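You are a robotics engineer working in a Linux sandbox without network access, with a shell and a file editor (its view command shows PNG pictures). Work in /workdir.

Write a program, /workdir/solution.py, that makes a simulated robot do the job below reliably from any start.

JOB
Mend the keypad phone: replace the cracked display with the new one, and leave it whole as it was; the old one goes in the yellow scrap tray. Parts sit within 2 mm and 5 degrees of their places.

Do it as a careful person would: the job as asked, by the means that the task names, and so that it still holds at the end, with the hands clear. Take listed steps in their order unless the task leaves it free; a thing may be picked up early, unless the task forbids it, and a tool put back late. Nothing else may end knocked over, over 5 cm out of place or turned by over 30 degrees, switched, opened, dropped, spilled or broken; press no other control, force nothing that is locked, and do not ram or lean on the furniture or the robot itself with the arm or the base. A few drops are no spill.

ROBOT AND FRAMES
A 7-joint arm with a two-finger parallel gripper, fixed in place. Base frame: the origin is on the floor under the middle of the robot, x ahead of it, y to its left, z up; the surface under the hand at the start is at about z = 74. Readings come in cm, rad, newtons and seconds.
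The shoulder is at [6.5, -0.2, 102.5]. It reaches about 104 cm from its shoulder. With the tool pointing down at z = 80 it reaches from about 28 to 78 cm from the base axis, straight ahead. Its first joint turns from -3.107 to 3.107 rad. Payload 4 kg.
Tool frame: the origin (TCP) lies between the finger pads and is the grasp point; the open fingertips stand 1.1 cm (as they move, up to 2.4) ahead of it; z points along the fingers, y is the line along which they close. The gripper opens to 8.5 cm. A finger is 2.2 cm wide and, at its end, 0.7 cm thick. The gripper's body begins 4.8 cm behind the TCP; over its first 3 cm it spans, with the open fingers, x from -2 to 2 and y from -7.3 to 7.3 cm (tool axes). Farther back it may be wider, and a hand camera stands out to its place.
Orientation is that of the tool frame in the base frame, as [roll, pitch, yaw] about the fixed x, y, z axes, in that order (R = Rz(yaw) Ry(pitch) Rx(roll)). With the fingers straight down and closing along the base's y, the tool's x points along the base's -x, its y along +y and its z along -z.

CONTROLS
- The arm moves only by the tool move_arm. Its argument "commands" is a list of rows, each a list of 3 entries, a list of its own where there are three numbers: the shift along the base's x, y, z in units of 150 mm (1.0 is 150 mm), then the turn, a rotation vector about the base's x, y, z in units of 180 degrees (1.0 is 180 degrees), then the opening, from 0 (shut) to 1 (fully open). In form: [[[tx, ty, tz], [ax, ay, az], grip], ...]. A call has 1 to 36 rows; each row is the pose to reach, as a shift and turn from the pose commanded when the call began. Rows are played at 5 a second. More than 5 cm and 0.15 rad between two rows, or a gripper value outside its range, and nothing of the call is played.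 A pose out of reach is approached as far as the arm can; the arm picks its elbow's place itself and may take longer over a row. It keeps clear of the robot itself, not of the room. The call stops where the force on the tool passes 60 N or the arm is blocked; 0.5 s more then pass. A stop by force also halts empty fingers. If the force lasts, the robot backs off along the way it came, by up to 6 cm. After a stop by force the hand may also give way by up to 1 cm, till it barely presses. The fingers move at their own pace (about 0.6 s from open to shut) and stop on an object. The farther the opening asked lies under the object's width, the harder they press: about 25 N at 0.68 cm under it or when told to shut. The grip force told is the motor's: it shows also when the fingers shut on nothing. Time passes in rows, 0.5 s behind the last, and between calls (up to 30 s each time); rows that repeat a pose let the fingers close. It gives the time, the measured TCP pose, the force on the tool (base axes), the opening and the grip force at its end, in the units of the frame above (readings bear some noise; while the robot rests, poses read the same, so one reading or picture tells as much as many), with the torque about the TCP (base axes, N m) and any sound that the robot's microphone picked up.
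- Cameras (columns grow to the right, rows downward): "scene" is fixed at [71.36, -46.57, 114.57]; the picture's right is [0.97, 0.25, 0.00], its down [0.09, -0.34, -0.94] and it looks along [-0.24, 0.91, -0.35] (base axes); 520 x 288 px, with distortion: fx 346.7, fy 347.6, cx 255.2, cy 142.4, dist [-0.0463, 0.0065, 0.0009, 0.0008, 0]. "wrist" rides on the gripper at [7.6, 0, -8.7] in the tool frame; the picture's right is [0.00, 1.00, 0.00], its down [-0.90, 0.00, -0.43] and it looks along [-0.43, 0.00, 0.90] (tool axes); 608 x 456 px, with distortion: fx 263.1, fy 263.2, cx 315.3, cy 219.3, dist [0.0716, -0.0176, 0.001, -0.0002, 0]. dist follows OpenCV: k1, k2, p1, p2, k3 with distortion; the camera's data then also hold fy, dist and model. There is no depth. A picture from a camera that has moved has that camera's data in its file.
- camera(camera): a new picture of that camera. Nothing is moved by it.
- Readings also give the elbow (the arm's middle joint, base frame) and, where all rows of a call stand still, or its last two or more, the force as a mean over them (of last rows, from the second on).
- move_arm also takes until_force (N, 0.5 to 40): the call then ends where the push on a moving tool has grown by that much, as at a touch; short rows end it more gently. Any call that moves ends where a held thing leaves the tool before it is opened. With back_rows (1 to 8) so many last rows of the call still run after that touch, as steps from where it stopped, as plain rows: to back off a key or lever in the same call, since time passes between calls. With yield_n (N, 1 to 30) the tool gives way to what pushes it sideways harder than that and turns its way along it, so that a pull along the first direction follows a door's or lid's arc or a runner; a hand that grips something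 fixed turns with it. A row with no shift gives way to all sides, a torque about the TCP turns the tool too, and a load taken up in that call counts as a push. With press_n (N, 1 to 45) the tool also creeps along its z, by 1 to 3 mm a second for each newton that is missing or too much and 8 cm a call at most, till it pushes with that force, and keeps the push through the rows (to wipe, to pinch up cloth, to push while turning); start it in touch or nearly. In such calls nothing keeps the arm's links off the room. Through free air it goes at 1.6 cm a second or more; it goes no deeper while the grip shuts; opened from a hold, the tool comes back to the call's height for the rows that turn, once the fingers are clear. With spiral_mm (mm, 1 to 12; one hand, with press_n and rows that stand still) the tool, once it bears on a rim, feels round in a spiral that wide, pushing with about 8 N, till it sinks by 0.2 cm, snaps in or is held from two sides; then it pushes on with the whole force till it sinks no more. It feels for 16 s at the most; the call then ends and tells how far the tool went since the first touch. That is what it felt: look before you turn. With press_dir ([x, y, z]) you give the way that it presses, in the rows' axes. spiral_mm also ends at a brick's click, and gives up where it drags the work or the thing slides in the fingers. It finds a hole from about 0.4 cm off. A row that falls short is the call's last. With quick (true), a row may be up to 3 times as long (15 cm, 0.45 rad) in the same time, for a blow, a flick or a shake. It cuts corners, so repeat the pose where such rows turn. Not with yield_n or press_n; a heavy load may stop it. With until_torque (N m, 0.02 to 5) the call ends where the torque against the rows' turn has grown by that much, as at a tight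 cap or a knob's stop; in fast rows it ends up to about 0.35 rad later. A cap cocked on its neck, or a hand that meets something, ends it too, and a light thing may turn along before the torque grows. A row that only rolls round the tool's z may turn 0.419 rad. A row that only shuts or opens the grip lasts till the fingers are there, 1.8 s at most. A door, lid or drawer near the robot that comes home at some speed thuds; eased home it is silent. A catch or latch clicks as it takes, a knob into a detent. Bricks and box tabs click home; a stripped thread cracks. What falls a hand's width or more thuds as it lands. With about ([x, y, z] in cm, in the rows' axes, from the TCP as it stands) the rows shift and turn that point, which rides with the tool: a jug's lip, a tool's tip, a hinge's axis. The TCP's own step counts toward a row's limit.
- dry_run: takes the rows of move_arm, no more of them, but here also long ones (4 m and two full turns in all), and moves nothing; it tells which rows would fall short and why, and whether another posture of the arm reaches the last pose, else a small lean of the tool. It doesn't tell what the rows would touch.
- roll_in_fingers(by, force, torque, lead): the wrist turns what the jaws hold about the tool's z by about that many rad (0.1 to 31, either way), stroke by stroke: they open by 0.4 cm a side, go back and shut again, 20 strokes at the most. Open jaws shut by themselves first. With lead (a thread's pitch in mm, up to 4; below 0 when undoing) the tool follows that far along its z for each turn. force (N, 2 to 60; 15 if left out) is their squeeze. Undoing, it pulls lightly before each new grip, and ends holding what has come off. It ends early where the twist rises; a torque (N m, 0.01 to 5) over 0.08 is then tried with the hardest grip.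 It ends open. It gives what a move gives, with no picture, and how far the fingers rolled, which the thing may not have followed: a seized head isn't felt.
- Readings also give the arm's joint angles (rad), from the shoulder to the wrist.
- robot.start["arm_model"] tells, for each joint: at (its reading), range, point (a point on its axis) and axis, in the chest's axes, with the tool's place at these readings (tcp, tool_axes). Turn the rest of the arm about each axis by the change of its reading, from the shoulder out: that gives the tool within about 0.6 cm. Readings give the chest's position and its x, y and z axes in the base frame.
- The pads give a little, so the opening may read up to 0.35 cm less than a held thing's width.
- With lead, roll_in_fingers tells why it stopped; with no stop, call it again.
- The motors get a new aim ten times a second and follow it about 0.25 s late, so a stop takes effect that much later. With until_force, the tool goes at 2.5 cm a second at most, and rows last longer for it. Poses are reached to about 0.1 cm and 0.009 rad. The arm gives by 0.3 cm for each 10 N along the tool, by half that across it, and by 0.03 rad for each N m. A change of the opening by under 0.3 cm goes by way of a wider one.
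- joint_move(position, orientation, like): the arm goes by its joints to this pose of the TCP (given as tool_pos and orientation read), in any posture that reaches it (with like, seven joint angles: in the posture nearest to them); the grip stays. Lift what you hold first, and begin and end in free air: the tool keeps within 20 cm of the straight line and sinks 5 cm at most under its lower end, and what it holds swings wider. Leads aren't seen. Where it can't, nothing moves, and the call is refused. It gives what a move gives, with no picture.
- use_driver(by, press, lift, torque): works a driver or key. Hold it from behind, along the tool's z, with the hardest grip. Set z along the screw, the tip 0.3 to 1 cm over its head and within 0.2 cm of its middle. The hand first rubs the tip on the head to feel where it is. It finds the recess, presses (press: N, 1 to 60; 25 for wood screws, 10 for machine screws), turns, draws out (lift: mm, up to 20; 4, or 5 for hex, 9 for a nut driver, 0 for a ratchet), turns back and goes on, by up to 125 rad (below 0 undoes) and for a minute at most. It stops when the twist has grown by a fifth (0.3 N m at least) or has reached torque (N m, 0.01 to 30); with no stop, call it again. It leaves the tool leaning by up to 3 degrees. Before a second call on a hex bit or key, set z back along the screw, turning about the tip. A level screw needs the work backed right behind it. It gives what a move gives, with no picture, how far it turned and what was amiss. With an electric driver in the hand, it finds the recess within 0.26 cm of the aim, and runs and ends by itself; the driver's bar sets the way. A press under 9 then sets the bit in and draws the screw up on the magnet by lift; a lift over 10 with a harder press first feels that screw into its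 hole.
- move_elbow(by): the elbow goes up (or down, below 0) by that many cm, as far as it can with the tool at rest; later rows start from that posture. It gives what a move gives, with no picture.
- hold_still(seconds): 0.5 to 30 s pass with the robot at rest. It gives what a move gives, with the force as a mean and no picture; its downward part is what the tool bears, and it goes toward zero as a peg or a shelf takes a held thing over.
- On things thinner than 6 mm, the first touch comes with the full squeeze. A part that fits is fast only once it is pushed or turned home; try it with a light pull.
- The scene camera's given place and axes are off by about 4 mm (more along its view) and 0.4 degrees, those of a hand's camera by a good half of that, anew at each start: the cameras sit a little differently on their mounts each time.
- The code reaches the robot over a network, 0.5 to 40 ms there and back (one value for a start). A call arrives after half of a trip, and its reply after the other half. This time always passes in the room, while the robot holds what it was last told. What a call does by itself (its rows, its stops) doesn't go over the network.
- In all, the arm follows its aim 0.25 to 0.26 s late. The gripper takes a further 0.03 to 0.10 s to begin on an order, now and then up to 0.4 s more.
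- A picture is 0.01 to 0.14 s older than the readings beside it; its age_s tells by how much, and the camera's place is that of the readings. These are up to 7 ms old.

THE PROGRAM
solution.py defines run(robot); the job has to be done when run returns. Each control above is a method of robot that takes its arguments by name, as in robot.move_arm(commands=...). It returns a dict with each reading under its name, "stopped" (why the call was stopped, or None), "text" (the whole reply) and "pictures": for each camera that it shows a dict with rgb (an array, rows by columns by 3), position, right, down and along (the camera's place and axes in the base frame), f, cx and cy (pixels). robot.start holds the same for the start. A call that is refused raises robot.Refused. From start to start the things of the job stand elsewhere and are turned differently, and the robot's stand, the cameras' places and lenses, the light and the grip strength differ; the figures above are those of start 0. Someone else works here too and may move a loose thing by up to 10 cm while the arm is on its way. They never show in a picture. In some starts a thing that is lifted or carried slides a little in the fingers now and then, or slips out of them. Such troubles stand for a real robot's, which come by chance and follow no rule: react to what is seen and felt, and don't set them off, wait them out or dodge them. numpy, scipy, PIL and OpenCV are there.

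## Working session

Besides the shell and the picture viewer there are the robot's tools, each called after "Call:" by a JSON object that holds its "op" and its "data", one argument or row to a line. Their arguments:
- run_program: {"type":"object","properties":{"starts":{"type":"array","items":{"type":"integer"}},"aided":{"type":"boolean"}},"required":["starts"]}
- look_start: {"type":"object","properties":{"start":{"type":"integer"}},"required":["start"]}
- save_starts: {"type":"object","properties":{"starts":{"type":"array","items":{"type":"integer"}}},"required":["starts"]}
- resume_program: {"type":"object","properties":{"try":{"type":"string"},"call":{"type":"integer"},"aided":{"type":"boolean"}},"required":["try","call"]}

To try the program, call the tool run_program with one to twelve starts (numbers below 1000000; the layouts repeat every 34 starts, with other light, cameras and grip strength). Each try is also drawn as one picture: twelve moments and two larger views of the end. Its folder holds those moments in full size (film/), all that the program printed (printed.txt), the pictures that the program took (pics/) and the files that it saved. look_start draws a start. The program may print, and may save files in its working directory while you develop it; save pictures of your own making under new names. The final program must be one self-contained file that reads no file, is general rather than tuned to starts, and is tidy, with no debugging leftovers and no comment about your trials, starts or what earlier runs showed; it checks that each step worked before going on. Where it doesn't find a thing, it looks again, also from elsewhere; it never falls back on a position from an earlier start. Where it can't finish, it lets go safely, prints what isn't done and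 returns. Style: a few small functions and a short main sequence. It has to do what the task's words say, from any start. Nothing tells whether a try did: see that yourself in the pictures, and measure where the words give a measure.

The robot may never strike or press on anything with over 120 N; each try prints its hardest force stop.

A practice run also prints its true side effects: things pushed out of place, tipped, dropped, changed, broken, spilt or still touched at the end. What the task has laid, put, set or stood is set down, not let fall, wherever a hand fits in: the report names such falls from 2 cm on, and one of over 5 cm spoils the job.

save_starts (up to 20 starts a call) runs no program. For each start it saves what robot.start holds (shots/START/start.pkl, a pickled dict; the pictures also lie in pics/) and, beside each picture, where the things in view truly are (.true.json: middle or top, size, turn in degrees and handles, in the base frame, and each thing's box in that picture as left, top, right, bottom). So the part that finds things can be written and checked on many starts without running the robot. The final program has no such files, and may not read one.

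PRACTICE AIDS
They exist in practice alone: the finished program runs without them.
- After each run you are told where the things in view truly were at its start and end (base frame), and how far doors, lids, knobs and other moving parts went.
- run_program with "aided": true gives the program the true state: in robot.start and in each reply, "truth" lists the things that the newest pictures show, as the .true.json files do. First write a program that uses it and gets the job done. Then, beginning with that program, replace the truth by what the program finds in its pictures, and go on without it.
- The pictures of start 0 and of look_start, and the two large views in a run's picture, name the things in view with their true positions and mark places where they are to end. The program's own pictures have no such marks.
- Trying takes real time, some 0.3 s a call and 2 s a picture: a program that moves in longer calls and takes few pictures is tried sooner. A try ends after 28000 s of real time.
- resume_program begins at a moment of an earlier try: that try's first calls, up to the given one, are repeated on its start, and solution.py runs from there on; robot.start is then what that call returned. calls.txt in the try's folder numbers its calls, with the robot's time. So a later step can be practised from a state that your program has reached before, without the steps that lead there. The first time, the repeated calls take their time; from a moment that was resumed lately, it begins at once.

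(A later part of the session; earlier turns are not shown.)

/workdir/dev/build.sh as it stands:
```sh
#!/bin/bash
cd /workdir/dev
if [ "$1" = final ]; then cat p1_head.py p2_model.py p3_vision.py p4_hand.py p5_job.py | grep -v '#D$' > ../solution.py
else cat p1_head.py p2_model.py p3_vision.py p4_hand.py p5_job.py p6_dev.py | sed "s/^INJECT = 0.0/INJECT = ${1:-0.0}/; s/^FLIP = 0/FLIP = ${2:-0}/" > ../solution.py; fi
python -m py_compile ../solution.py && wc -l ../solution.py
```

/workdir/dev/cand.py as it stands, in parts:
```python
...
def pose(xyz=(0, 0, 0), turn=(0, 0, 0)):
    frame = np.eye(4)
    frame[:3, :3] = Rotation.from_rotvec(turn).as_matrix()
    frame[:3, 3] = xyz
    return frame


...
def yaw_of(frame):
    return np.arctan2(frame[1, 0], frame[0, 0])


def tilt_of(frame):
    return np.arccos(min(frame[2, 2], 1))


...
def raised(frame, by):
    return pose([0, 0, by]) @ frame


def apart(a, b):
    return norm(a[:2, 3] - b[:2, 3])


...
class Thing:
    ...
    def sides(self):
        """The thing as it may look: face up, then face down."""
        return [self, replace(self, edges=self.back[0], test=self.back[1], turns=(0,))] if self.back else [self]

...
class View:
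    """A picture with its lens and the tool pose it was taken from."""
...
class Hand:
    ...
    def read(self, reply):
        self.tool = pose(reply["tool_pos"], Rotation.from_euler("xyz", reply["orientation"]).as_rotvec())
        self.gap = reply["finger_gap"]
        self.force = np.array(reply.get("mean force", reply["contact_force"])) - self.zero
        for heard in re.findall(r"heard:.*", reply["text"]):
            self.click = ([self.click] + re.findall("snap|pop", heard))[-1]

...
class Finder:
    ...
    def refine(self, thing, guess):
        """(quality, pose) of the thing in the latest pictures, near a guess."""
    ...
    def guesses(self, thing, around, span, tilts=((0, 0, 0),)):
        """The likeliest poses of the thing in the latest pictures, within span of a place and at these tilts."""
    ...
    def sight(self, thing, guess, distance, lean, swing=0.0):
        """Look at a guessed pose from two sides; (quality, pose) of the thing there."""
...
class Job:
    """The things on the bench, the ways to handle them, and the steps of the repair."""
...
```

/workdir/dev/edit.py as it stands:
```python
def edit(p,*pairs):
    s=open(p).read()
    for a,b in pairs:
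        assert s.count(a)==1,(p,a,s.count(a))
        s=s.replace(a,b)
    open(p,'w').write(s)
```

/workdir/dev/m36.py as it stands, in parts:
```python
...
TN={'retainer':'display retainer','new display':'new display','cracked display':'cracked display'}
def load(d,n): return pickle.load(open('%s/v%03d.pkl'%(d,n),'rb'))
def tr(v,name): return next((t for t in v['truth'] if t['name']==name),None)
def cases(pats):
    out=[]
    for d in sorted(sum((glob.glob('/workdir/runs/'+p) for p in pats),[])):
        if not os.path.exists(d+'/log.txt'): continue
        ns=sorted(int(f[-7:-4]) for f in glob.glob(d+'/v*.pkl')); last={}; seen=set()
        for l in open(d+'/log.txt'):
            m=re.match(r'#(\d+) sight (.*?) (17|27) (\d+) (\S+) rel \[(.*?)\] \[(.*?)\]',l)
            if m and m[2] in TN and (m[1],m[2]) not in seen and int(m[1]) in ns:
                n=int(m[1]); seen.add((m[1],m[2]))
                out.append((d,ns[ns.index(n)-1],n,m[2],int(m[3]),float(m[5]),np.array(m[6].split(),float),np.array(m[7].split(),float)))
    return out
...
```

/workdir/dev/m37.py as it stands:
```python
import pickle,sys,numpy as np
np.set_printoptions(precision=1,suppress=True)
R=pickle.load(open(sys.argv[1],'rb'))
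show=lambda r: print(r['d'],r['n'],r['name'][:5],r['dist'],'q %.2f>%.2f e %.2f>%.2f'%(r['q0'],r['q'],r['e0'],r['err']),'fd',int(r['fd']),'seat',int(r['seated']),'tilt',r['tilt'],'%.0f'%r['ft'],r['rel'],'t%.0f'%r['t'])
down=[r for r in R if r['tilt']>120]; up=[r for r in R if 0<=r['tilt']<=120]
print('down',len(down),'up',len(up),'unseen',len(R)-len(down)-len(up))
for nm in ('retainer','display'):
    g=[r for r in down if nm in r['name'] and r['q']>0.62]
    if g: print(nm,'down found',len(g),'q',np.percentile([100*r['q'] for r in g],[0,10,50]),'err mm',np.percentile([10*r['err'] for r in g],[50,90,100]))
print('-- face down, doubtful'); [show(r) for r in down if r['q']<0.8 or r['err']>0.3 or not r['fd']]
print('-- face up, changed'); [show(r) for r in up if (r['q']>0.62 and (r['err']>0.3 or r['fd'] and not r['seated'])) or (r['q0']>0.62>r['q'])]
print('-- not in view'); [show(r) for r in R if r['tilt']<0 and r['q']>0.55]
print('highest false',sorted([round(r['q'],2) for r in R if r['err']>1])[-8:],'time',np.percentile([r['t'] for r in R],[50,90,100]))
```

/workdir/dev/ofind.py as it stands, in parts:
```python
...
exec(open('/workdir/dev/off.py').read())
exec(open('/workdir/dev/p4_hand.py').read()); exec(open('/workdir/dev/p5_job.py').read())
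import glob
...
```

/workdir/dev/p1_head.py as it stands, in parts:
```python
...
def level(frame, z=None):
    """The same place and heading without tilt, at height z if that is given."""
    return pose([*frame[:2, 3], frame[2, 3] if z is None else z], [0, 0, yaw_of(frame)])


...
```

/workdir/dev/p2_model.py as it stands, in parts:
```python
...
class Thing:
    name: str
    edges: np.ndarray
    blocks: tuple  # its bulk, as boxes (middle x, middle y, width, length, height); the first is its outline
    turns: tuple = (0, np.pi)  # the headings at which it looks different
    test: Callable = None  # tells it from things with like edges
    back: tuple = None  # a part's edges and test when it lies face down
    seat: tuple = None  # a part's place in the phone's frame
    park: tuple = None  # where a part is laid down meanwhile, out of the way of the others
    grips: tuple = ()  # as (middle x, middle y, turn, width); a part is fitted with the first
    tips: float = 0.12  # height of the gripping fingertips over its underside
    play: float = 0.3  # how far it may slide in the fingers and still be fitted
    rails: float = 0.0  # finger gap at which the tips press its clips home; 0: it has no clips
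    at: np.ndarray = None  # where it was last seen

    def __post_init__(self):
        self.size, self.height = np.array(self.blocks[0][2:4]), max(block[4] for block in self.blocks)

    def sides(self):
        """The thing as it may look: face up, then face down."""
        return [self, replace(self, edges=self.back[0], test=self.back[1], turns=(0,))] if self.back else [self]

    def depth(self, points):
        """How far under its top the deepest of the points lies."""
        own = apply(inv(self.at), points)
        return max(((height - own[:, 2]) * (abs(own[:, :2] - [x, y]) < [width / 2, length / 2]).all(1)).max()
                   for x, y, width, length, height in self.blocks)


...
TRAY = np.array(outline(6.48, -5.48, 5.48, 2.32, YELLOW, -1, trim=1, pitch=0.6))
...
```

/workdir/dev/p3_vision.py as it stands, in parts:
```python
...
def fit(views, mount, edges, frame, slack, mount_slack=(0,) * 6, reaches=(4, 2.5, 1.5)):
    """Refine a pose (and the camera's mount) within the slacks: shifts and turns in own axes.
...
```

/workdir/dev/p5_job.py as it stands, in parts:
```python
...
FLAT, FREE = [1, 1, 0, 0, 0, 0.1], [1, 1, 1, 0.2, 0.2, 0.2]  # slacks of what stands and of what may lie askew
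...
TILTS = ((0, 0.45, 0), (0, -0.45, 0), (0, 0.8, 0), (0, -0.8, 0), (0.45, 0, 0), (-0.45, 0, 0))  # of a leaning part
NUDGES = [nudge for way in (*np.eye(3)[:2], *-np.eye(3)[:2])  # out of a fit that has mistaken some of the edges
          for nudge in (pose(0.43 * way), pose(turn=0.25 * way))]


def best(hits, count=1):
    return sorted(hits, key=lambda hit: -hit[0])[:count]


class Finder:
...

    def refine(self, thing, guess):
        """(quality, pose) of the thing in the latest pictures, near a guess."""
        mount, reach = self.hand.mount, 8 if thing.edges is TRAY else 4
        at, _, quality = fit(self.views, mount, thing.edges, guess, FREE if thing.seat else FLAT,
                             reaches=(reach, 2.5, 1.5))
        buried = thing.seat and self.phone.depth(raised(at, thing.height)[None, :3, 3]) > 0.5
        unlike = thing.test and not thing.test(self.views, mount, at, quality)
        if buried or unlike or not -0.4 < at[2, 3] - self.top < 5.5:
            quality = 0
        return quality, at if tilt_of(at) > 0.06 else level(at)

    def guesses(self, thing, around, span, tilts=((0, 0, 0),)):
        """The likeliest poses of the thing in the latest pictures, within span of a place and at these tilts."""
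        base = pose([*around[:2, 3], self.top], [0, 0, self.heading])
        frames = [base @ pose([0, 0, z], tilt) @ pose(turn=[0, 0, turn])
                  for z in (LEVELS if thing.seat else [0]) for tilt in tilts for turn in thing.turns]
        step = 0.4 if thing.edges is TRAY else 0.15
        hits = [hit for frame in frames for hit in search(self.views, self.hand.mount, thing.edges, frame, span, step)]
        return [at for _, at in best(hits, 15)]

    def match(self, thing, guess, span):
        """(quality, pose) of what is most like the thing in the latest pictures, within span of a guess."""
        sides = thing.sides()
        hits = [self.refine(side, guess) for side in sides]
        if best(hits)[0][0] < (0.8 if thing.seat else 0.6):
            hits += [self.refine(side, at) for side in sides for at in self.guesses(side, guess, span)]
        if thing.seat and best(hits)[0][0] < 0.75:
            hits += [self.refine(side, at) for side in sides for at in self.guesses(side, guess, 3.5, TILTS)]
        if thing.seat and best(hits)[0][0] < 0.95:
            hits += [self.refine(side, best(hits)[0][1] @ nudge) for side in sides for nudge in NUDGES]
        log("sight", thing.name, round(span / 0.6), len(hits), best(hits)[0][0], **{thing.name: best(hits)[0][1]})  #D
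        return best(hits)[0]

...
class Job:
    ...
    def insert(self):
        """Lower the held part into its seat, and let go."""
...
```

View /workdir/dev/z1.png

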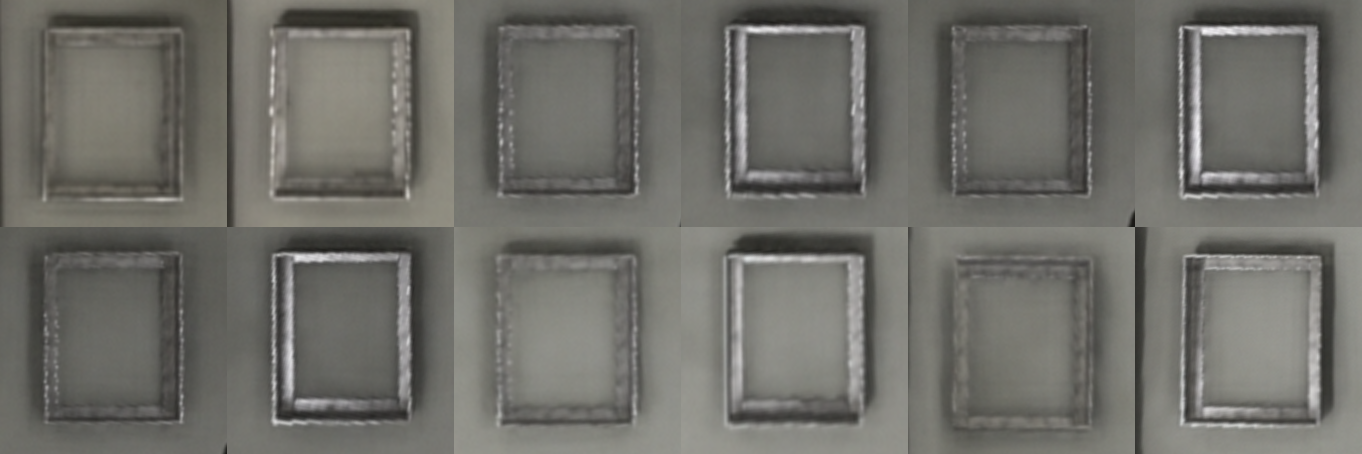

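```bash
cd /workdir/dev; cat > m39.py <<'EOF'
from m36 import *
import cand
def true_pose(t):
    return pose([*t['centre'][:2],t['foot_top_z'][0]],[0,0,np.radians((t['yaw']+135)%180-135)])
for c in cases(['028_start69','016_start26']):
    d,a,b,name=c[:4]
    if name!='retainer' or b not in (504,274,470): continue
    va,vb=load(d,a),load(d,b); t=tr(vb,TN[name]); T=true_pose(t)
    cand.Hand=lambda r: types.SimpleNamespace(mount=vb['mount'])
    job=Job(None); job.phone.at=vb['phone']; f=job.finder; f.top=vb['phone'][2,3]; f.heading=yaw_of(vb['phone'])
    f.views=[View(v['pic'],v['tool']) for v in (va,vb)]
    side=job.retainer.sides()[1]
    print(d[-7:],b)
    for g in f.guesses(side,T,10)[:9]:
        q,at=f.refine(side,g); print('  ',(inv(T)@g)[:3,3],'%.0f'%np.degrees(yaw_of(inv(T)@g)),'-> %.2f'%q,(inv(T)@at)[:3,3],'%.0f'%np.degrees(tilt_of(at)))
EOF
python m39.py
```

```text
start26 274
   [-6.61 -3.44  0.4 ] -0 -> 0.00 [-6.69 -3.48  0.43] 5
   [-6.61 -3.59 -0.02] -0 -> 0.00 [-6.6  -3.55  0.08] 9
   [-6.46 -3.29  0.82] -0 -> 0.00 [-6.52 -3.23  0.81] 8
   [-6.6   1.66  0.4 ] 4 -> 0.00 [-6.66  1.56  0.34] 4
   [-6.75  1.66 -0.02] -0 -> 0.00 [-6.68  1.66  0.15] 8
   [-6.45  1.81  0.82] -0 -> 0.00 [-6.35  1.78  0.82] 0
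   [-6.31 -3.29  1.24] -0 -> 0.00 [-6.34 -3.24  1.27] 0
   [-5.39  3.16 -0.02] 4 -> 0.00 [-5.35  3.06 -0.59] 7
   [-5.24  3.16  0.4 ] 4 -> 0.00 [-5.39  3.13  0.05] 7
start69 470
   [-9.6   0.21  3.36] -1 -> 0.00 [-9.46  0.31  3.57] 0
   [-9.3   0.2   3.78] -1 -> 0.00 [-9.19  0.3   3.92] 4
   [-9.26 -4.9   2.94] -1 -> 0.00 [-9.27 -4.91  3.  ] 0
   [-9.09 -4.31  3.36] -1 -> 0.00 [-9.21 -4.4   3.19] 0
   [-10.04   0.37   1.68] -1 -> 0.00 [-10.18   0.26   1.43] 0
   [ 0.31  0.44 -0.  ] -1 -> 0.60 [ 0.38  0.43 -0.01] 0
   [-9.75  0.21  2.94] -1 -> 0.00 [-9.68  0.21  3.05] 0
   [-9.74  0.36  2.1 ] -1 -> 0.00 [-9.76  0.33  2.12] 0
   [-9.39 -4.    3.78] -1 -> 0.00 [-9.48 -4.21  3.54] 0
start69 504
   [ 0.32  0.44 -0.  ] -2 -> 0.62 [ 0.31  0.43 -0.07] 0
   [ 7.7   1.04 -0.  ] -2 -> 0.00 [ 7.72  1.08 -0.09] 4
   [7.99 0.88 0.42] -92 -> 0.00 [7.89 0.95 0.74] 0
   [-9.95  2.65  3.78] -2 -> 0.00 [-9.97  2.66  3.97] 0
   [7.84 0.89 0.84] -92 -> 0.00 [7.91 0.91 0.66] 0
   [-8.9   2.61  3.36] -2 -> 0.00 [-8.99  2.55  3.23] 0
   [0.32 0.59 0.42] -2 -> 0.70 [0.34 0.45 0.35] 8
   [-9.75  7.6   4.2 ] -92 -> 0.00 [-9.72  7.59  4.15] 0
   [-9.04  2.91  4.2 ] -92 -> 0.00 [-8.86  3.    4.44] 5
```

```bash
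cd /workdir; python - <<'EOF'
import sys; sys.path.insert(0,'dev')
from edit import edit
edit('dev/p2_model.py',
('''    at: np.ndarray = None''','''    face_up: bool = True  # the side that edges and test describe
    at: np.ndarray = None'''),
('''        return [self, replace(self, edges=self.back[0], test=self.back[1], turns=(0,))] if self.back else [self]
''','''        if not self.back:
            return [self]
        return [self, replace(self, edges=self.back[0], test=self.back[1], turns=(0,), face_up=False)]
'''))
edit('dev/p5_job.py',
('''NUDGES = [nudge for way in (*np.eye(3)[:2], *-np.eye(3)[:2])  # out of a fit that has mistaken some of the edges
          for nudge in (pose(0.43 * way), pose(turn=0.25 * way))]
''','''NUDGES = ([pose([x, y, 0]) for x in (-0.43, 0, 0.43) for y in (-0.43, 0, 0.43)]  # out of a fit on the wrong edges
          + [pose(turn=0.25 * way) for way in (*np.eye(3)[:2], *-np.eye(3)[:2])])
'''),
('''        if thing.seat and best(hits)[0][0] < 0.95:
            hits += [self.refine(side, best(hits)[0][1] @ nudge) for side in sides for nudge in NUDGES]
''','''        quality = 0.2
        while thing.seat and quality + 0.02 < best(hits)[0][0] < 0.95:
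            quality, at = best(hits)[0]
            hits += [self.refine(side, at @ nudge) for side in sides for nudge in NUDGES]
'''),
('''        if buried or unlike or not''','''        bare_seat = not thing.face_up and apart(at, self.phone.at @ pose(thing.seat)) < 1.5  # looks like a part's back
        if buried or unlike or bare_seat or not'''))
EOF
bash dev/build.sh final; cp solution.py dev/cand.py; cd dev;  OMP_NUM_THREADS=1 timeout 570 python m36.py /tmp/r1.pkl '028_*' '016_start20' '016_start26' '020_start5[6-9]'; python m37.py /tmp/r1.pkl
```

```text
876 ../solution.py
146 142
down 44 up 98 unseen 0
retainer down found 23 q [81.1 84.5 90.7] err mm [1.7 3.2 5.9]
display down found 21 q [ 77.2 100.  100. ] err mm [1.2 1.6 1.8]
-- face down, doubtful
016_start20 411 retai 17 q 0.88>0.96 e 0.40>0.31 fd 1 seat 0 tilt 180 5 [18.3 -0.1 -0.3] t3
016_start20 560 retai 17 q 0.99>0.97 e 0.28>0.30 fd 1 seat 0 tilt 180 0 [24.   4.5 -0.3] t0
016_start26 457 retai 17 q 0.74>0.81 e 0.49>0.59 fd 1 seat 0 tilt 180 5 [-0.1  2.   3.6] t2
016_start26 494 retai 17 q 0.82>0.87 e 0.49>0.59 fd 1 seat 0 tilt 180 6 [-0.1  2.4  3.6] t3
028_start68 237 new d 17 q 0.33>0.77 e 7.10>0.09 fd 1 seat 0 tilt 180 0 [11.1  3.  -0. ] t4
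028_start68 470 retai 17 q 0.86>0.87 e 0.32>0.32 fd 1 seat 0 tilt 180 4 [11.  -3.9 -0.3] t2
-- face up, changed
-- not in view
highest false [np.float64(0.55), np.float64(0.59)] time [ 0.1  5.  17.9]
```

```bash
cd /workdir/dev; OMP_NUM_THREADS=1 python m36.py /tmp/r2.pkl '017_*' '018_*' '019_*' '020_start6*' '016_start2[1-5]' && python m37.py /tmp/r2.pkl
```

```text
721 466multiprocessing.pool.RemoteTraceback: 
"""
Traceback (most recent call last):
  File "/workdir/dev/m36.py", line 23, in one
    va,vb=load(d,a),load(d,b); t=tr(vb,TN[name])
          ~~~~^^^^^
  File "/workdir/dev/m36.py", line 7, in load
    def load(d,n): return pickle.load(open('%s/v%03d.pkl'%(d,n),'rb'))
                                      ~~~~^^^^^^^^^^^^^^^^^^^^^^^^^^^
FileNotFoundError: [Errno 2] No such file or directory: '/workdir/runs/019_start50/v045.pkl'
"""

The above exception was the direct cause of the following exception:

Traceback (most recent call last):
  File "/workdir/dev/m36.py", line 42, in <module>
    with Pool(2) as p: R=p.map(one,keep,chunksize=4)
                         ~~~~~^^^^^^^^^^^^^^^^^^^^^^
FileNotFoundError: [Errno 2] No such file or directory: '/workdir/runs/019_start50/v045.pkl'
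```

```bash
cd /workdir/dev; sed -i "s/int(f\[-7:-4\])/int(f.split('\/v')[-1][:-4])/" m36.py; OMP_NUM_THREADS=1 python m36.py /tmp/r2.pkl '017_*' '018_*' '019_*' '020_start6*' '016_start2[1-5]' && python m37.py /tmp/r2.pkl
```

```text
721 466
down 40 up 426 unseen 0
display down found 36 q [ 71.6  96.6 100. ] err mm [1.4 1.8 4.2]
-- face down, doubtful
016_start23 266 crack 27 q 0.53>0.72 e 8.21>0.42 fd 1 seat 0 tilt 156 0 [7.2 2.6 0.8] t12
016_start24 154 crack 17 q 0.42>0.42 e 19.92>19.92 fd 0 seat 0 tilt 156 5 [-10.2  -6.2   3.6] t10
016_start24 166 crack 17 q 0.45>0.61 e 19.84>23.42 fd 0 seat 0 tilt 156 0 [-13.5  -8.    1.2] t10
018_start46 269 crack 27 q 0.54>0.56 e 23.00>23.00 fd 0 seat 0 tilt 167 9 [-14.6   4.2   3.8] t12
019_start52 266 new d 17 q 0.51>0.54 e 11.26>11.30 fd 1 seat 0 tilt 180 24 [-15.9  12.7   0.8] t11
-- face up, changed
016_start23 154 retai 27 q 0.63>0.79 e 5.78>21.28 fd 1 seat 0 tilt 27 19 [-12.3  -7.8   0.1] t16
016_start23 172 retai 17 q 1.00>1.00 e 0.04>0.04 fd 1 seat 0 tilt 27 27 [6.1 2.5 0.9] t0
018_start40 104 retai 17 q 0.61>0.98 e 0.22>0.03 fd 1 seat 0 tilt 29 29 [ 5.9 -1.   1. ] t11
018_start40 110 retai 27 q 0.64>1.00 e 0.69>0.06 fd 1 seat 0 tilt 29 28 [ 5.9 -0.9  1. ] t8
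018_start40 116 retai 17 q 0.54>0.96 e 0.20>0.05 fd 1 seat 0 tilt 29 29 [ 5.9 -1.   1. ] t10
018_start40 137 retai 17 q 0.65>0.94 e 0.20>0.04 fd 1 seat 0 tilt 29 29 [ 5.9 -1.   1. ] t11
018_start40 368 retai 17 q 0.00>0.89 e 2.28>0.12 fd 1 seat 0 tilt 44 45 [3.2 1.2 2.8] t11
018_start40 380 retai 27 q 0.72>0.74 e 3.52>3.63 fd 1 seat 0 tilt 44 11 [0.  2.6 3.4] t16
018_start40 392 retai 27 q 0.69>0.91 e 0.71>0.09 fd 1 seat 0 tilt 44 44 [3.2 1.3 2.9] t15
018_start40 442 retai 27 q 0.63>0.88 e 0.65>0.09 fd 1 seat 0 tilt 44 44 [3.1 1.3 3. ] t2
018_start40 448 retai 17 q 0.95>0.95 e 0.09>0.09 fd 1 seat 0 tilt 44 45 [3.2 1.2 2.9] t2
018_start41 229 retai 27 q 0.00>1.00 e 3.04>0.13 fd 1 seat 0 tilt 0 0 [ 4.5 -0.1  1.4] t6
018_start41 533 retai 27 q 0.74>0.99 e 1.22>0.08 fd 1 seat 0 tilt 0 0 [ 4.5 -0.1  1.4] t1
018_start42 299 retai 17 q 0.82>0.83 e 0.15>0.15 fd 1 seat 0 tilt 28 19 [6.2 0.6 1.1] t2
018_start42 305 retai 17 q 0.97>0.97 e 0.06>0.06 fd 1 seat 0 tilt 28 28 [6.  0.6 1. ] t0
018_start43 304 retai 17 q 0.00>0.79 e 2.73>0.35 fd 1 seat 0 tilt 44 35 [3.  2.  3.1] t14
018_start43 310 retai 27 q 0.00>0.89 e 2.56>3.35 fd 1 seat 0 tilt 44 13 [0.  2.5 3. ] t8
018_start43 316 retai 27 q 0.05>0.88 e 15.71>17.10 fd 1 seat 0 tilt 44 79 [-13.    4.7   0.9] t17
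018_start43 328 retai 17 q 0.97>0.97 e 0.05>0.05 fd 1 seat 0 tilt 44 44 [3.1 2.  2.9] t0
018_start44 259 retai 17 q 0.99>0.99 e 0.07>0.09 fd 1 seat 0 tilt 11 11 [1.3 2.4 3.8] t0
018_start46 124 retai 17 q 1.00>1.00 e 0.05>0.05 fd 1 seat 0 tilt 27 28 [ 6.  -0.7  1. ] t0
018_start46 130 retai 17 q 1.00>1.00 e 0.07>0.07 fd 1 seat 0 tilt 27 28 [ 6.  -0.7  1. ] t0
018_start46 169 retai 17 q 0.40>0.94 e 0.72>0.04 fd 1 seat 0 tilt 33 33 [ 5.6 -1.   1.2] t12
019_start52 125 retai 17 q 0.99>0.99 e 0.03>0.03 fd 1 seat 0 tilt 6 4 [ 6.  -0.1  1.3] t0
019_start52 131 retai 17 q 0.99>0.99 e 0.04>0.04 fd 1 seat 0 tilt 6 5 [ 6.  -0.1  1.3] t0
019_start55 107 retai 17 q 1.00>1.00 e 0.09>0.08 fd 1 seat 0 tilt 21 21 [ 6.6 -1.4  0.8] t0
-- not in view
highest false [np.float64(0.42), np.float64(0.54), np.float64(0.56), np.float64(0.61), np.float64(0.74), np.float64(0.79), np.float64(0.88), np.float64(0.89)] time [ 0.1  5.3 16.9]
```

```bash
cd /workdir/dev; cat > m40.py <<'EOF'
from m36 import *
import cand
sys.path.insert(0,'bak'); import final_a as old
want={('016_start23',154),('018_start40',380),('018_start43',310),('018_start43',316),('018_start43',304),('016_start24',154),('016_start24',166)}
for c in cases(['016_start2[34]','018_start4[03]']):
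    d,a,b,name,dist,q0,xyz,rv=c
    if (d.split('/')[-1],b) not in want: continue
    va,vb=load(d,a),load(d,b); t=tr(vb,TN[name]); guess=vb['phone']@pose(xyz,np.radians(rv))
    print(d[-7:],b,name,dist,'true',(inv(vb['phone'])@pose(t['centre']))[:3,3],'guess',xyz)
    for mod in (old,cand):
        mod.Hand=lambda r: types.SimpleNamespace(mount=vb['mount'])
        job=mod.Job(None); job.phone.at=vb['phone']; f=job.finder; f.top=vb['phone'][2,3]; f.heading=yaw_of(vb['phone'])
        f.views=[View(v['pic'],v['tool']) for v in (va,vb)]
        part={'retainer':job.retainer,'new display':job.new,'cracked display':job.old}[name]
        f.viewed=np.r_[raised(guess,part.height)[:3,3],dist,0]
        rec=[]; r0=f.refine
        def refine(s,g): h=r0(s,g); rec.append((h[0],getattr(s,'face_up',True))); return h
        f.refine=refine
        q,at=f.sight(part,guess,dist,0)
        print('    %.2f'%q,'up' if max(rec)[1] else 'back',(inv(vb['phone'])@at)[:3,3],'tilt %.0f'%np.degrees(tilt_of(at)))
EOF
python m40.py
```

```text
start23 154 retainer 27 true [6.23 2.56 1.21] guess [0.44 2.35 0.4 ]
    0.73 up [-12.33  -7.66   0.16] tilt 22
    0.79 back [-12.33  -7.79   0.1 ] tilt 19
start24 154 cracked display 17 true [7.67 2.05 0.91] guess [-10.24  -6.18   3.63]
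    0.42 up [-10.24  -6.18   3.63] tilt 5
    0.42 up [-10.24  -6.18   3.63] tilt 5
start24 166 cracked display 17 true [7.67 2.05 0.91] guess [-10.32  -5.76   3.72]
    0.61 up [-13.49  -7.97   1.22] tilt 0
    0.61 up [-13.49  -7.97   1.22] tilt 0
start40 380 retainer 27 true [3.35 1.22 3.12] guess [0.15 2.64 3.16]
    0.72 up [0.07 2.61 3.35] tilt 11
    0.74 up [0.05 2.62 3.38] tilt 11
start43 304 retainer 17 true [3.39 1.96 3.12] guess [1.42 1.79 4.73]
    0.79 up [3.01 1.99 3.14] tilt 35
    0.79 up [3.01 1.99 3.14] tilt 35
start43 310 retainer 27 true [3.39 1.97 3.12] guess [1.46 1.89 4.51]
    0.89 up [0.03 2.5  3.01] tilt 13
    0.89 up [0.03 2.5  3.01] tilt 13
start43 316 retainer 27 true [3.39 1.97 3.12] guess [-11.84  -1.4    4.56]
    0.88 up [-13.02   4.67   0.92] tilt 79
    0.88 up [-13.02   4.67   0.92] tilt 79
```

```bash
cd /workdir; python - <<'EOF'
import sys,re; sys.path.insert(0,'dev')
from edit import edit
s=open('dev/p5_job.py').read()
a=s.index('    def refine(self'); b=s.index('    def guesses(')
s=s[:a]+'''    def possible(self, part, at):
        """Whether a part can lie so. Its bare seat in the phone only looks like its back."""
        buried = self.phone.depth(raised(at, part.height)[None, :3, 3]) > 0.5
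        bare_seat = not part.face_up and apart(at, self.phone.at @ pose(part.seat)) < 1.5
        return -0.4 < at[2, 3] - self.top < 5.5 and tilt_of(at) < 1.1 and not buried and not bare_seat

    def refine(self, thing, guess):
        """(quality, pose) of the thing in the latest pictures, near a guess."""
        mount, reach = self.hand.mount, 8 if thing.edges is TRAY else 4
        at, _, quality = fit(self.views, mount, thing.edges, guess, FREE if thing.seat else FLAT,
                             reaches=(reach, 2.5, 1.5))
        unlike = thing.test and not thing.test(self.views, mount, at, quality)
        if unlike or thing.seat and not self.possible(thing, at):
            quality = 0
        return quality, at if tilt_of(at) > 0.06 else level(at)

'''+s[b:]
open('dev/p5_job.py','w').write(s)
EOF
bash dev/build.sh 0 1
```

```text
1018 ../solution.py
```

Call:
{"op": "run_program", "data": {
  "starts": [72,74,81,83,86,89],
  "aided": true
}}

```text
start 72: the program ran to its end; ended at 886 s after 636 calls; force stops 0; side effects: none; picture: runs/029_start72/film.png
truly, at the start (base frame, cm): new display middle [32.3, 73.3, 75.5], turned -62.0 degrees; phone keypad middle [41.9, 54.6, 78.1], turned -45.0 degrees; red front shell middle [43.8, 56.6, 77.9], turned -45.0 degrees; cracked display middle [45.5, 58.3, 78.0], turned -45.0 degrees; scrap top [71.4, 29.0, 74.4], turned -45.0 degrees; yellow test plug middle [13.9, 65.7, 74.6], turned 45.0 degrees; blue test plug middle [16.0, 68.5, 74.6], turned 45.0 degrees; purple test plug middle [19.0, 70.5, 74.5], turned 45.0 degrees; clamped keypad phone middle [43.8, 56.5, 76.0], turned -45.0 degrees
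truly, at the end (base frame, cm): new display middle [42.7, 62.5, 78.0], turned -44.0 degrees; phone keypad middle [39.1, 58.7, 78.1], turned -44.0 degrees; red front shell middle [41.1, 60.7, 77.9], turned -44.0 degrees; cracked display middle [71.3, 28.9, 74.6], turned -45.0 degrees; scrap top [71.4, 29.0, 74.4], turned -45.0 degrees; clamped keypad phone middle [41.0, 60.6, 76.0], turned -44.0 degrees; display rest middle [32.3, 73.3, 74.6], turned -62.0 degrees; purple test plug middle [19.0, 70.5, 74.5], turned 45.0 degrees; blue test plug middle [16.0, 68.5, 74.6], turned 45.0 degrees; yellow test plug middle [13.9, 65.7, 74.6], turned 45.0 degrees; test speaker middle [20.5, 83.4, 78.5], turned -45.0 degrees; repair leaflet middle [73.2, 56.0, 87.3], turned -45.0 degrees; stock carton of wick middle [55.8, 93.4, 78.2], turned -47.0 degrees; stock carton of fuses middle [51.1, 98.1, 77.3], turned -41.0 degrees; stock carton of swabs middle [46.4, 102.8, 79.2], turned -44.0 degrees
Mishap: the hand was stopped in row 6: the held thing left the tool
The phone is mended.

start 74: the program ran to its end; ended at 745 s after 580 calls; force stops 0; side effects: none; picture: runs/029_start74/film.png
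truly, at the start (base frame, cm): new display middle [24.9, 59.3, 75.5], turned -32.0 degrees; phone keypad middle [34.8, 40.5, 78.1], turned -45.0 degrees; red front shell middle [36.8, 42.4, 77.9], turned -45.0 degrees; cracked display middle [38.5, 44.1, 78.0], turned -45.0 degrees; scrap top [64.3, 14.9, 74.4], turned -45.0 degrees; yellow test plug middle [6.8, 51.5, 74.6], turned 45.0 degrees; blue test plug middle [9.0, 54.4, 74.6], turned 45.0 degrees; purple test plug middle [11.9, 56.4, 74.5], turned 45.0 degrees; test speaker middle [13.4, 69.3, 78.5], turned -45.0 degrees; display rest middle [24.9, 59.3, 74.6], turned -32.0 degrees; clamped keypad phone middle [36.7, 42.4, 76.0], turned -45.0 degrees
truly, at the end (base frame, cm): new display middle [38.5, 44.1, 78.0], turned -45.0 degrees; phone keypad middle [34.8, 40.5, 78.1], turned -45.0 degrees; display retainer middle [38.5, 44.1, 77.9], turned -45.0 degrees; red front shell middle [36.8, 42.4, 77.9], turned -45.0 degrees; cracked display middle [64.2, 14.8, 74.6], turned -45.0 degrees; scrap top [64.4, 14.9, 74.4], turned -45.0 degrees; clamped keypad phone middle [36.7, 42.4, 76.0], turned -45.0 degrees; display rest middle [24.9, 59.3, 74.6], turned -32.0 degrees; repair leaflet middle [62.0, 45.9, 87.3], turned -43.0 degrees; purple test plug middle [11.9, 56.4, 74.5], turned 45.0 degrees; blue test plug middle [9.0, 54.4, 74.6], turned 45.0 degrees; yellow test plug middle [6.8, 51.5, 74.6], turned 45.0 degrees; test speaker middle [13.4, 69.3, 78.5], turned -45.0 degrees; yellow scrap tray middle [64.4, 14.9, 75.2], turned -45.0 degrees
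Mishap: the hand was stopped in row 6: the held thing left the tool
Mishap: the new display has moved
Mishap: a pose is out of reach
The phone is mended.

start 81: the program ran to its end; ended at 558 s after 438 calls; force stops 0; side effects: none; picture: runs/029_start81/film.png
truly, at the start (base frame, cm): new display middle [21.0, 54.6, 75.5], turned -10.0 degrees; phone keypad middle [31.3, 44.0, 78.1], turned -45.0 degrees; red front shell middle [33.2, 46.0, 77.9], turned -45.0 degrees; cracked display middle [34.9, 47.7, 78.0], turned -45.0 degrees; scrap top [60.8, 18.4, 74.4], turned -45.0 degrees; display rest middle [21.0, 54.6, 74.6], turned -10.0 degrees; yellow test plug middle [3.3, 55.1, 74.6], turned 45.0 degrees; blue test plug middle [5.4, 57.9, 74.6], turned 45.0 degrees; purple test plug middle [8.4, 59.9, 74.5], turned 45.0 degrees; clamped keypad phone middle [33.2, 45.9, 76.0], turned -45.0 degrees; test speaker middle [9.9, 72.8, 78.5], turned -45.0 degrees
truly, at the end (base frame, cm): new display middle [34.9, 47.7, 78.0], turned -45.0 degrees; phone keypad middle [31.3, 44.0, 78.1], turned -45.0 degrees; display retainer middle [34.9, 47.7, 77.9], turned -45.0 degrees; red front shell middle [33.2, 46.0, 77.9], turned -45.0 degrees; cracked display middle [60.7, 18.2, 74.6], turned -45.0 degrees; scrap top [60.8, 18.4, 74.4], turned -45.0 degrees; clamped keypad phone middle [33.2, 45.9, 76.0], turned -45.0 degrees; display rest middle [21.0, 54.6, 74.6], turned -10.0 degrees; repair leaflet middle [60.1, 50.4, 87.3], turned -48.0 degrees; purple test plug middle [8.4, 59.9, 74.5], turned 45.0 degrees; blue test plug middle [5.4, 57.9, 74.6], turned 45.0 degrees; yellow test plug middle [3.3, 55.1, 74.6], turned 45.0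 degrees; test speaker middle [9.9, 72.8, 78.5], turned -45.0 degrees; yellow scrap tray middle [60.8, 18.4, 75.2], turned -45.0 degrees; stock carton of fuses middle [40.5, 87.5, 77.3], turned -41.0 degrees
Mishap: a pose is out of reach
The phone is mended.

start 83: the program ran to its end; ended at 597 s after 456 calls; force stops 0; side effects: none; picture: runs/029_start83/film.png
truly, at the start (base frame, cm): new display middle [20.6, 63.9, 75.5], turned -68.0 degrees; phone keypad middle [27.7, 47.5, 78.1], turned -45.0 degrees; red front shell middle [29.7, 49.5, 77.9], turned -45.0 degrees; cracked display middle [31.4, 51.2, 78.0], turned -45.0 degrees; scrap top [57.3, 21.9, 74.4], turned -45.0 degrees; yellow scrap tray middle [57.3, 21.9, 75.2], turned -45.0 degrees; repair leaflet middle [62.8, 50.5, 87.3], turned -42.0 degrees; clamped keypad phone middle [29.6, 49.4, 76.0], turned -45.0 degrees
truly, at the end (base frame, cm): new display middle [31.4, 51.2, 78.0], turned -45.0 degrees; phone keypad middle [27.7, 47.5, 78.1], turned -45.0 degrees; display retainer middle [31.4, 51.2, 77.9], turned -46.0 degrees; red front shell middle [29.7, 49.5, 77.9], turned -45.0 degrees; cracked display middle [57.2, 22.1, 74.6], turned -45.0 degrees; scrap top [57.3, 21.9, 74.4], turned -45.0 degrees; clamped keypad phone middle [29.6, 49.4, 76.0], turned -45.0 degrees; display rest middle [20.6, 63.9, 74.6], turned -68.0 degrees; purple test plug middle [4.9, 63.4, 74.5], turned 45.0 degrees; repair leaflet middle [62.8, 50.5, 87.3], turned -42.0 degrees; blue test plug middle [1.9, 61.4, 74.6], turned 45.0 degrees; yellow test plug middle [-0.2, 58.6, 74.6], turned 45.0 degrees; test speaker middle [6.3, 76.4, 78.5], turned -45.0 degrees; stock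 carton of wick middle [41.6, 86.3, 78.2], turned -47.0 degrees; yellow scrap tray middle [57.3, 21.9, 75.2], turned -45.0 degrees; stock carton of fuses middle [37.0, 91.0, 77.3], turned -41.0 degrees
Mishap: a pose is out of reach
The phone is mended.

start 86: the program ran to its end; ended at 769 s after 549 calls; force stops 0; side effects: none; picture: runs/029_start86/film.png
truly, at the start (base frame, cm): new display middle [38.0, 80.2, 75.5], turned -59.0 degrees; phone keypad middle [38.3, 58.1, 78.1], turned -45.0 degrees; red front shell middle [40.3, 60.1, 77.9], turned -45.0 degrees; cracked display middle [42.0, 61.8, 78.0], turned -45.0 degrees; scrap top [67.9, 32.5, 74.4], turned -45.0 degrees; clamped keypad phone middle [40.2, 60.0, 76.0], turned -45.0 degrees; yellow test plug middle [10.4, 69.2, 74.6], turned 45.0 degrees; blue test plug middle [12.5, 72.1, 74.6], turned 45.0 degrees; purple test plug middle [15.5, 74.0, 74.5], turned 45.0 degrees
truly, at the end (base frame, cm): new display middle [42.0, 61.8, 78.0], turned -45.0 degrees; phone keypad middle [38.3, 58.1, 78.1], turned -45.0 degrees; red front shell middle [40.3, 60.1, 77.9], turned -45.0 degrees; cracked display middle [68.0, 32.4, 74.6], turned -45.0 degrees; scrap top [67.9, 32.5, 74.4], turned -45.0 degrees; clamped keypad phone middle [40.2, 60.0, 76.0], turned -45.0 degrees; display rest middle [38.0, 80.2, 74.6], turned -59.0 degrees; repair leaflet middle [68.0, 67.4, 87.3], turned -45.0 degrees; purple test plug middle [15.5, 74.0, 74.5], turned 45.0 degrees; blue test plug middle [12.5, 72.1, 74.6], turned 45.0 degrees; yellow test plug middle [10.4, 69.2, 74.6], turned 45.0 degrees; test speaker middle [17.0, 87.0, 78.5], turned -45.0 degrees; yellow scrap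 tray middle [67.9, 32.5, 75.2], turned -45.0 degrees; stock carton of fuses middle [47.6, 101.6, 77.3], turned -41.0 degrees
Mishap: the hand was stopped in row 4: the held thing left the tool
Mishap: the hand was stopped in row 3: the held thing left the tool
The phone is mended.

start 89: the program ran to its end; ended at 870 s after 579 calls; force stops 0; side effects: none; picture: runs/029_start89/film.png
truly, at the start (base frame, cm): new display middle [19.8, 65.2, 75.5], turned -34.0 degrees; phone keypad middle [34.8, 61.7, 78.1], turned -45.0 degrees; display retainer middle [38.5, 65.3, 77.9], turned -45.0 degrees; red front shell middle [36.8, 63.6, 77.9], turned -45.0 degrees; cracked display middle [38.5, 65.3, 78.0], turned -45.0 degrees; scrap top [64.3, 36.1, 74.4], turned -45.0 degrees; yellow scrap tray middle [64.3, 36.1, 75.2], turned -45.0 degrees; clamped keypad phone middle [36.7, 63.6, 76.0], turned -45.0 degrees
truly, at the end (base frame, cm): new display middle [38.5, 65.3, 78.0], turned -45.0 degrees; phone keypad middle [34.8, 61.7, 78.1], turned -45.0 degrees; display retainer middle [38.5, 65.3, 77.9], turned -45.0 degrees; red front shell middle [36.8, 63.6, 77.9], turned -45.0 degrees; cracked display middle [64.4, 36.0, 74.6], turned 136.0 degrees; scrap top [64.3, 36.1, 74.4], turned -45.0 degrees; clamped keypad phone middle [36.7, 63.6, 76.0], turned -45.0 degrees; display rest middle [19.8, 65.2, 74.6], turned -34.0 degrees; repair leaflet middle [63.0, 67.4, 87.3], turned -49.0 degrees; purple test plug middle [11.9, 77.6, 74.5], turned 45.0 degrees; blue test plug middle [9.0, 75.6, 74.6], turned 45.0 degrees; yellow test plug middle [6.8, 72.8, 74.6], turned 45.0 degrees; test speaker middle [13.4, 90.5, 78.5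], turned -45.0 degrees; stock carton of wick middle [48.7, 100.5, 78.2], turned -47.0 degrees; yellow scrap tray middle [64.3, 36.1, 75.2], turned -45.0 degrees; stock carton of fuses middle [44.0, 105.2, 77.3], turned -41.0 degrees
The phone is mended.
```

```bash
cd /workdir; ls; ls dev; ls runs | tail -20; cat dev/build.sh; wc -l dev/p*.py
```

```text
__pycache__
dev
lay.py
pics
runs
shots
solution.py
start0
M14.npy
bak
build.sh
cand.py
corr14.npy
e1.py
e2.py
e3.py
e4.py
e5.py
e6.py
edit.py
ends.py
ev.py
fd.py
lib.py
m1.py
m10.py
m11.py
m12.py
m13.py
m14.py
m15.py
m16.py
m17.py
m18.py
m19.py
m2.py
m20.py
m21.py
m22.py
m23.py
m24.py
m25.py
m26.py
m27.py
m28.py
m29.py
m3.py
m30.py
m31.py
m32.py
m33.py
m34.py
m35.py
m36.py
m37.py
m38.py
m39.py
m4.py
m40.py
m5.py
m6.py
m7.py
m8.py
m9.py
mont.py
off.py
ofind.py
p1_head.py
p2_model.py
p3_vision.py
p4_hand.py
p5_job.py
p6_dev.py
ret.pkl
ret0.pkl
ret1.pkl
sheet.png
sheet.py
slips.py
vis.py
z1.png
026_start113
026_start114
026_start115
026_start116
026_start117
026_start118
026_start119
026_start120
026_start121
026_start122
026_start123
027_start120
028_start68
028_start69
029_start72
029_start74
029_start81
029_start83
029_start86
029_start89
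#!/bin/bash
cd /workdir/dev
if [ "$1" = final ]; then cat p1_head.py p2_model.py p3_vision.py p4_hand.py p5_job.py | grep -v '#D$' > ../solution.py
else cat p1_head.py p2_model.py p3_vision.py p4_hand.py p5_job.py p6_dev.py | sed "s/^INJECT = 0.0/INJECT = ${1:-0.0}/; s/^FLIP = 0/FLIP = ${2:-0}/" > ../solution.py; fi
python -m py_compile ../solution.py && wc -l ../solution.py
   58 dev/p1_head.py
   78 dev/p2_model.py
  190 dev/p3_vision.py
  153 dev/p4_hand.py
  422 dev/p5_job.py
  117 dev/p6_dev.py
 1018 total
```

```bash
cd /workdir; cat dev/p1.py dev/p2.py
```

```text
cat: dev/p1.py: No such file or directory
cat: dev/p2.py: No such file or directory
```

```bash
cd /workdir; cat dev/p3.py dev/p4.py
```

```text
cat: dev/p3.py: No such file or directory
cat: dev/p4.py: No such file or directory
```

```bash
cd /workdir; cat dev/p5.py
```

```text
cat: dev/p5.py: No such file or directory
```

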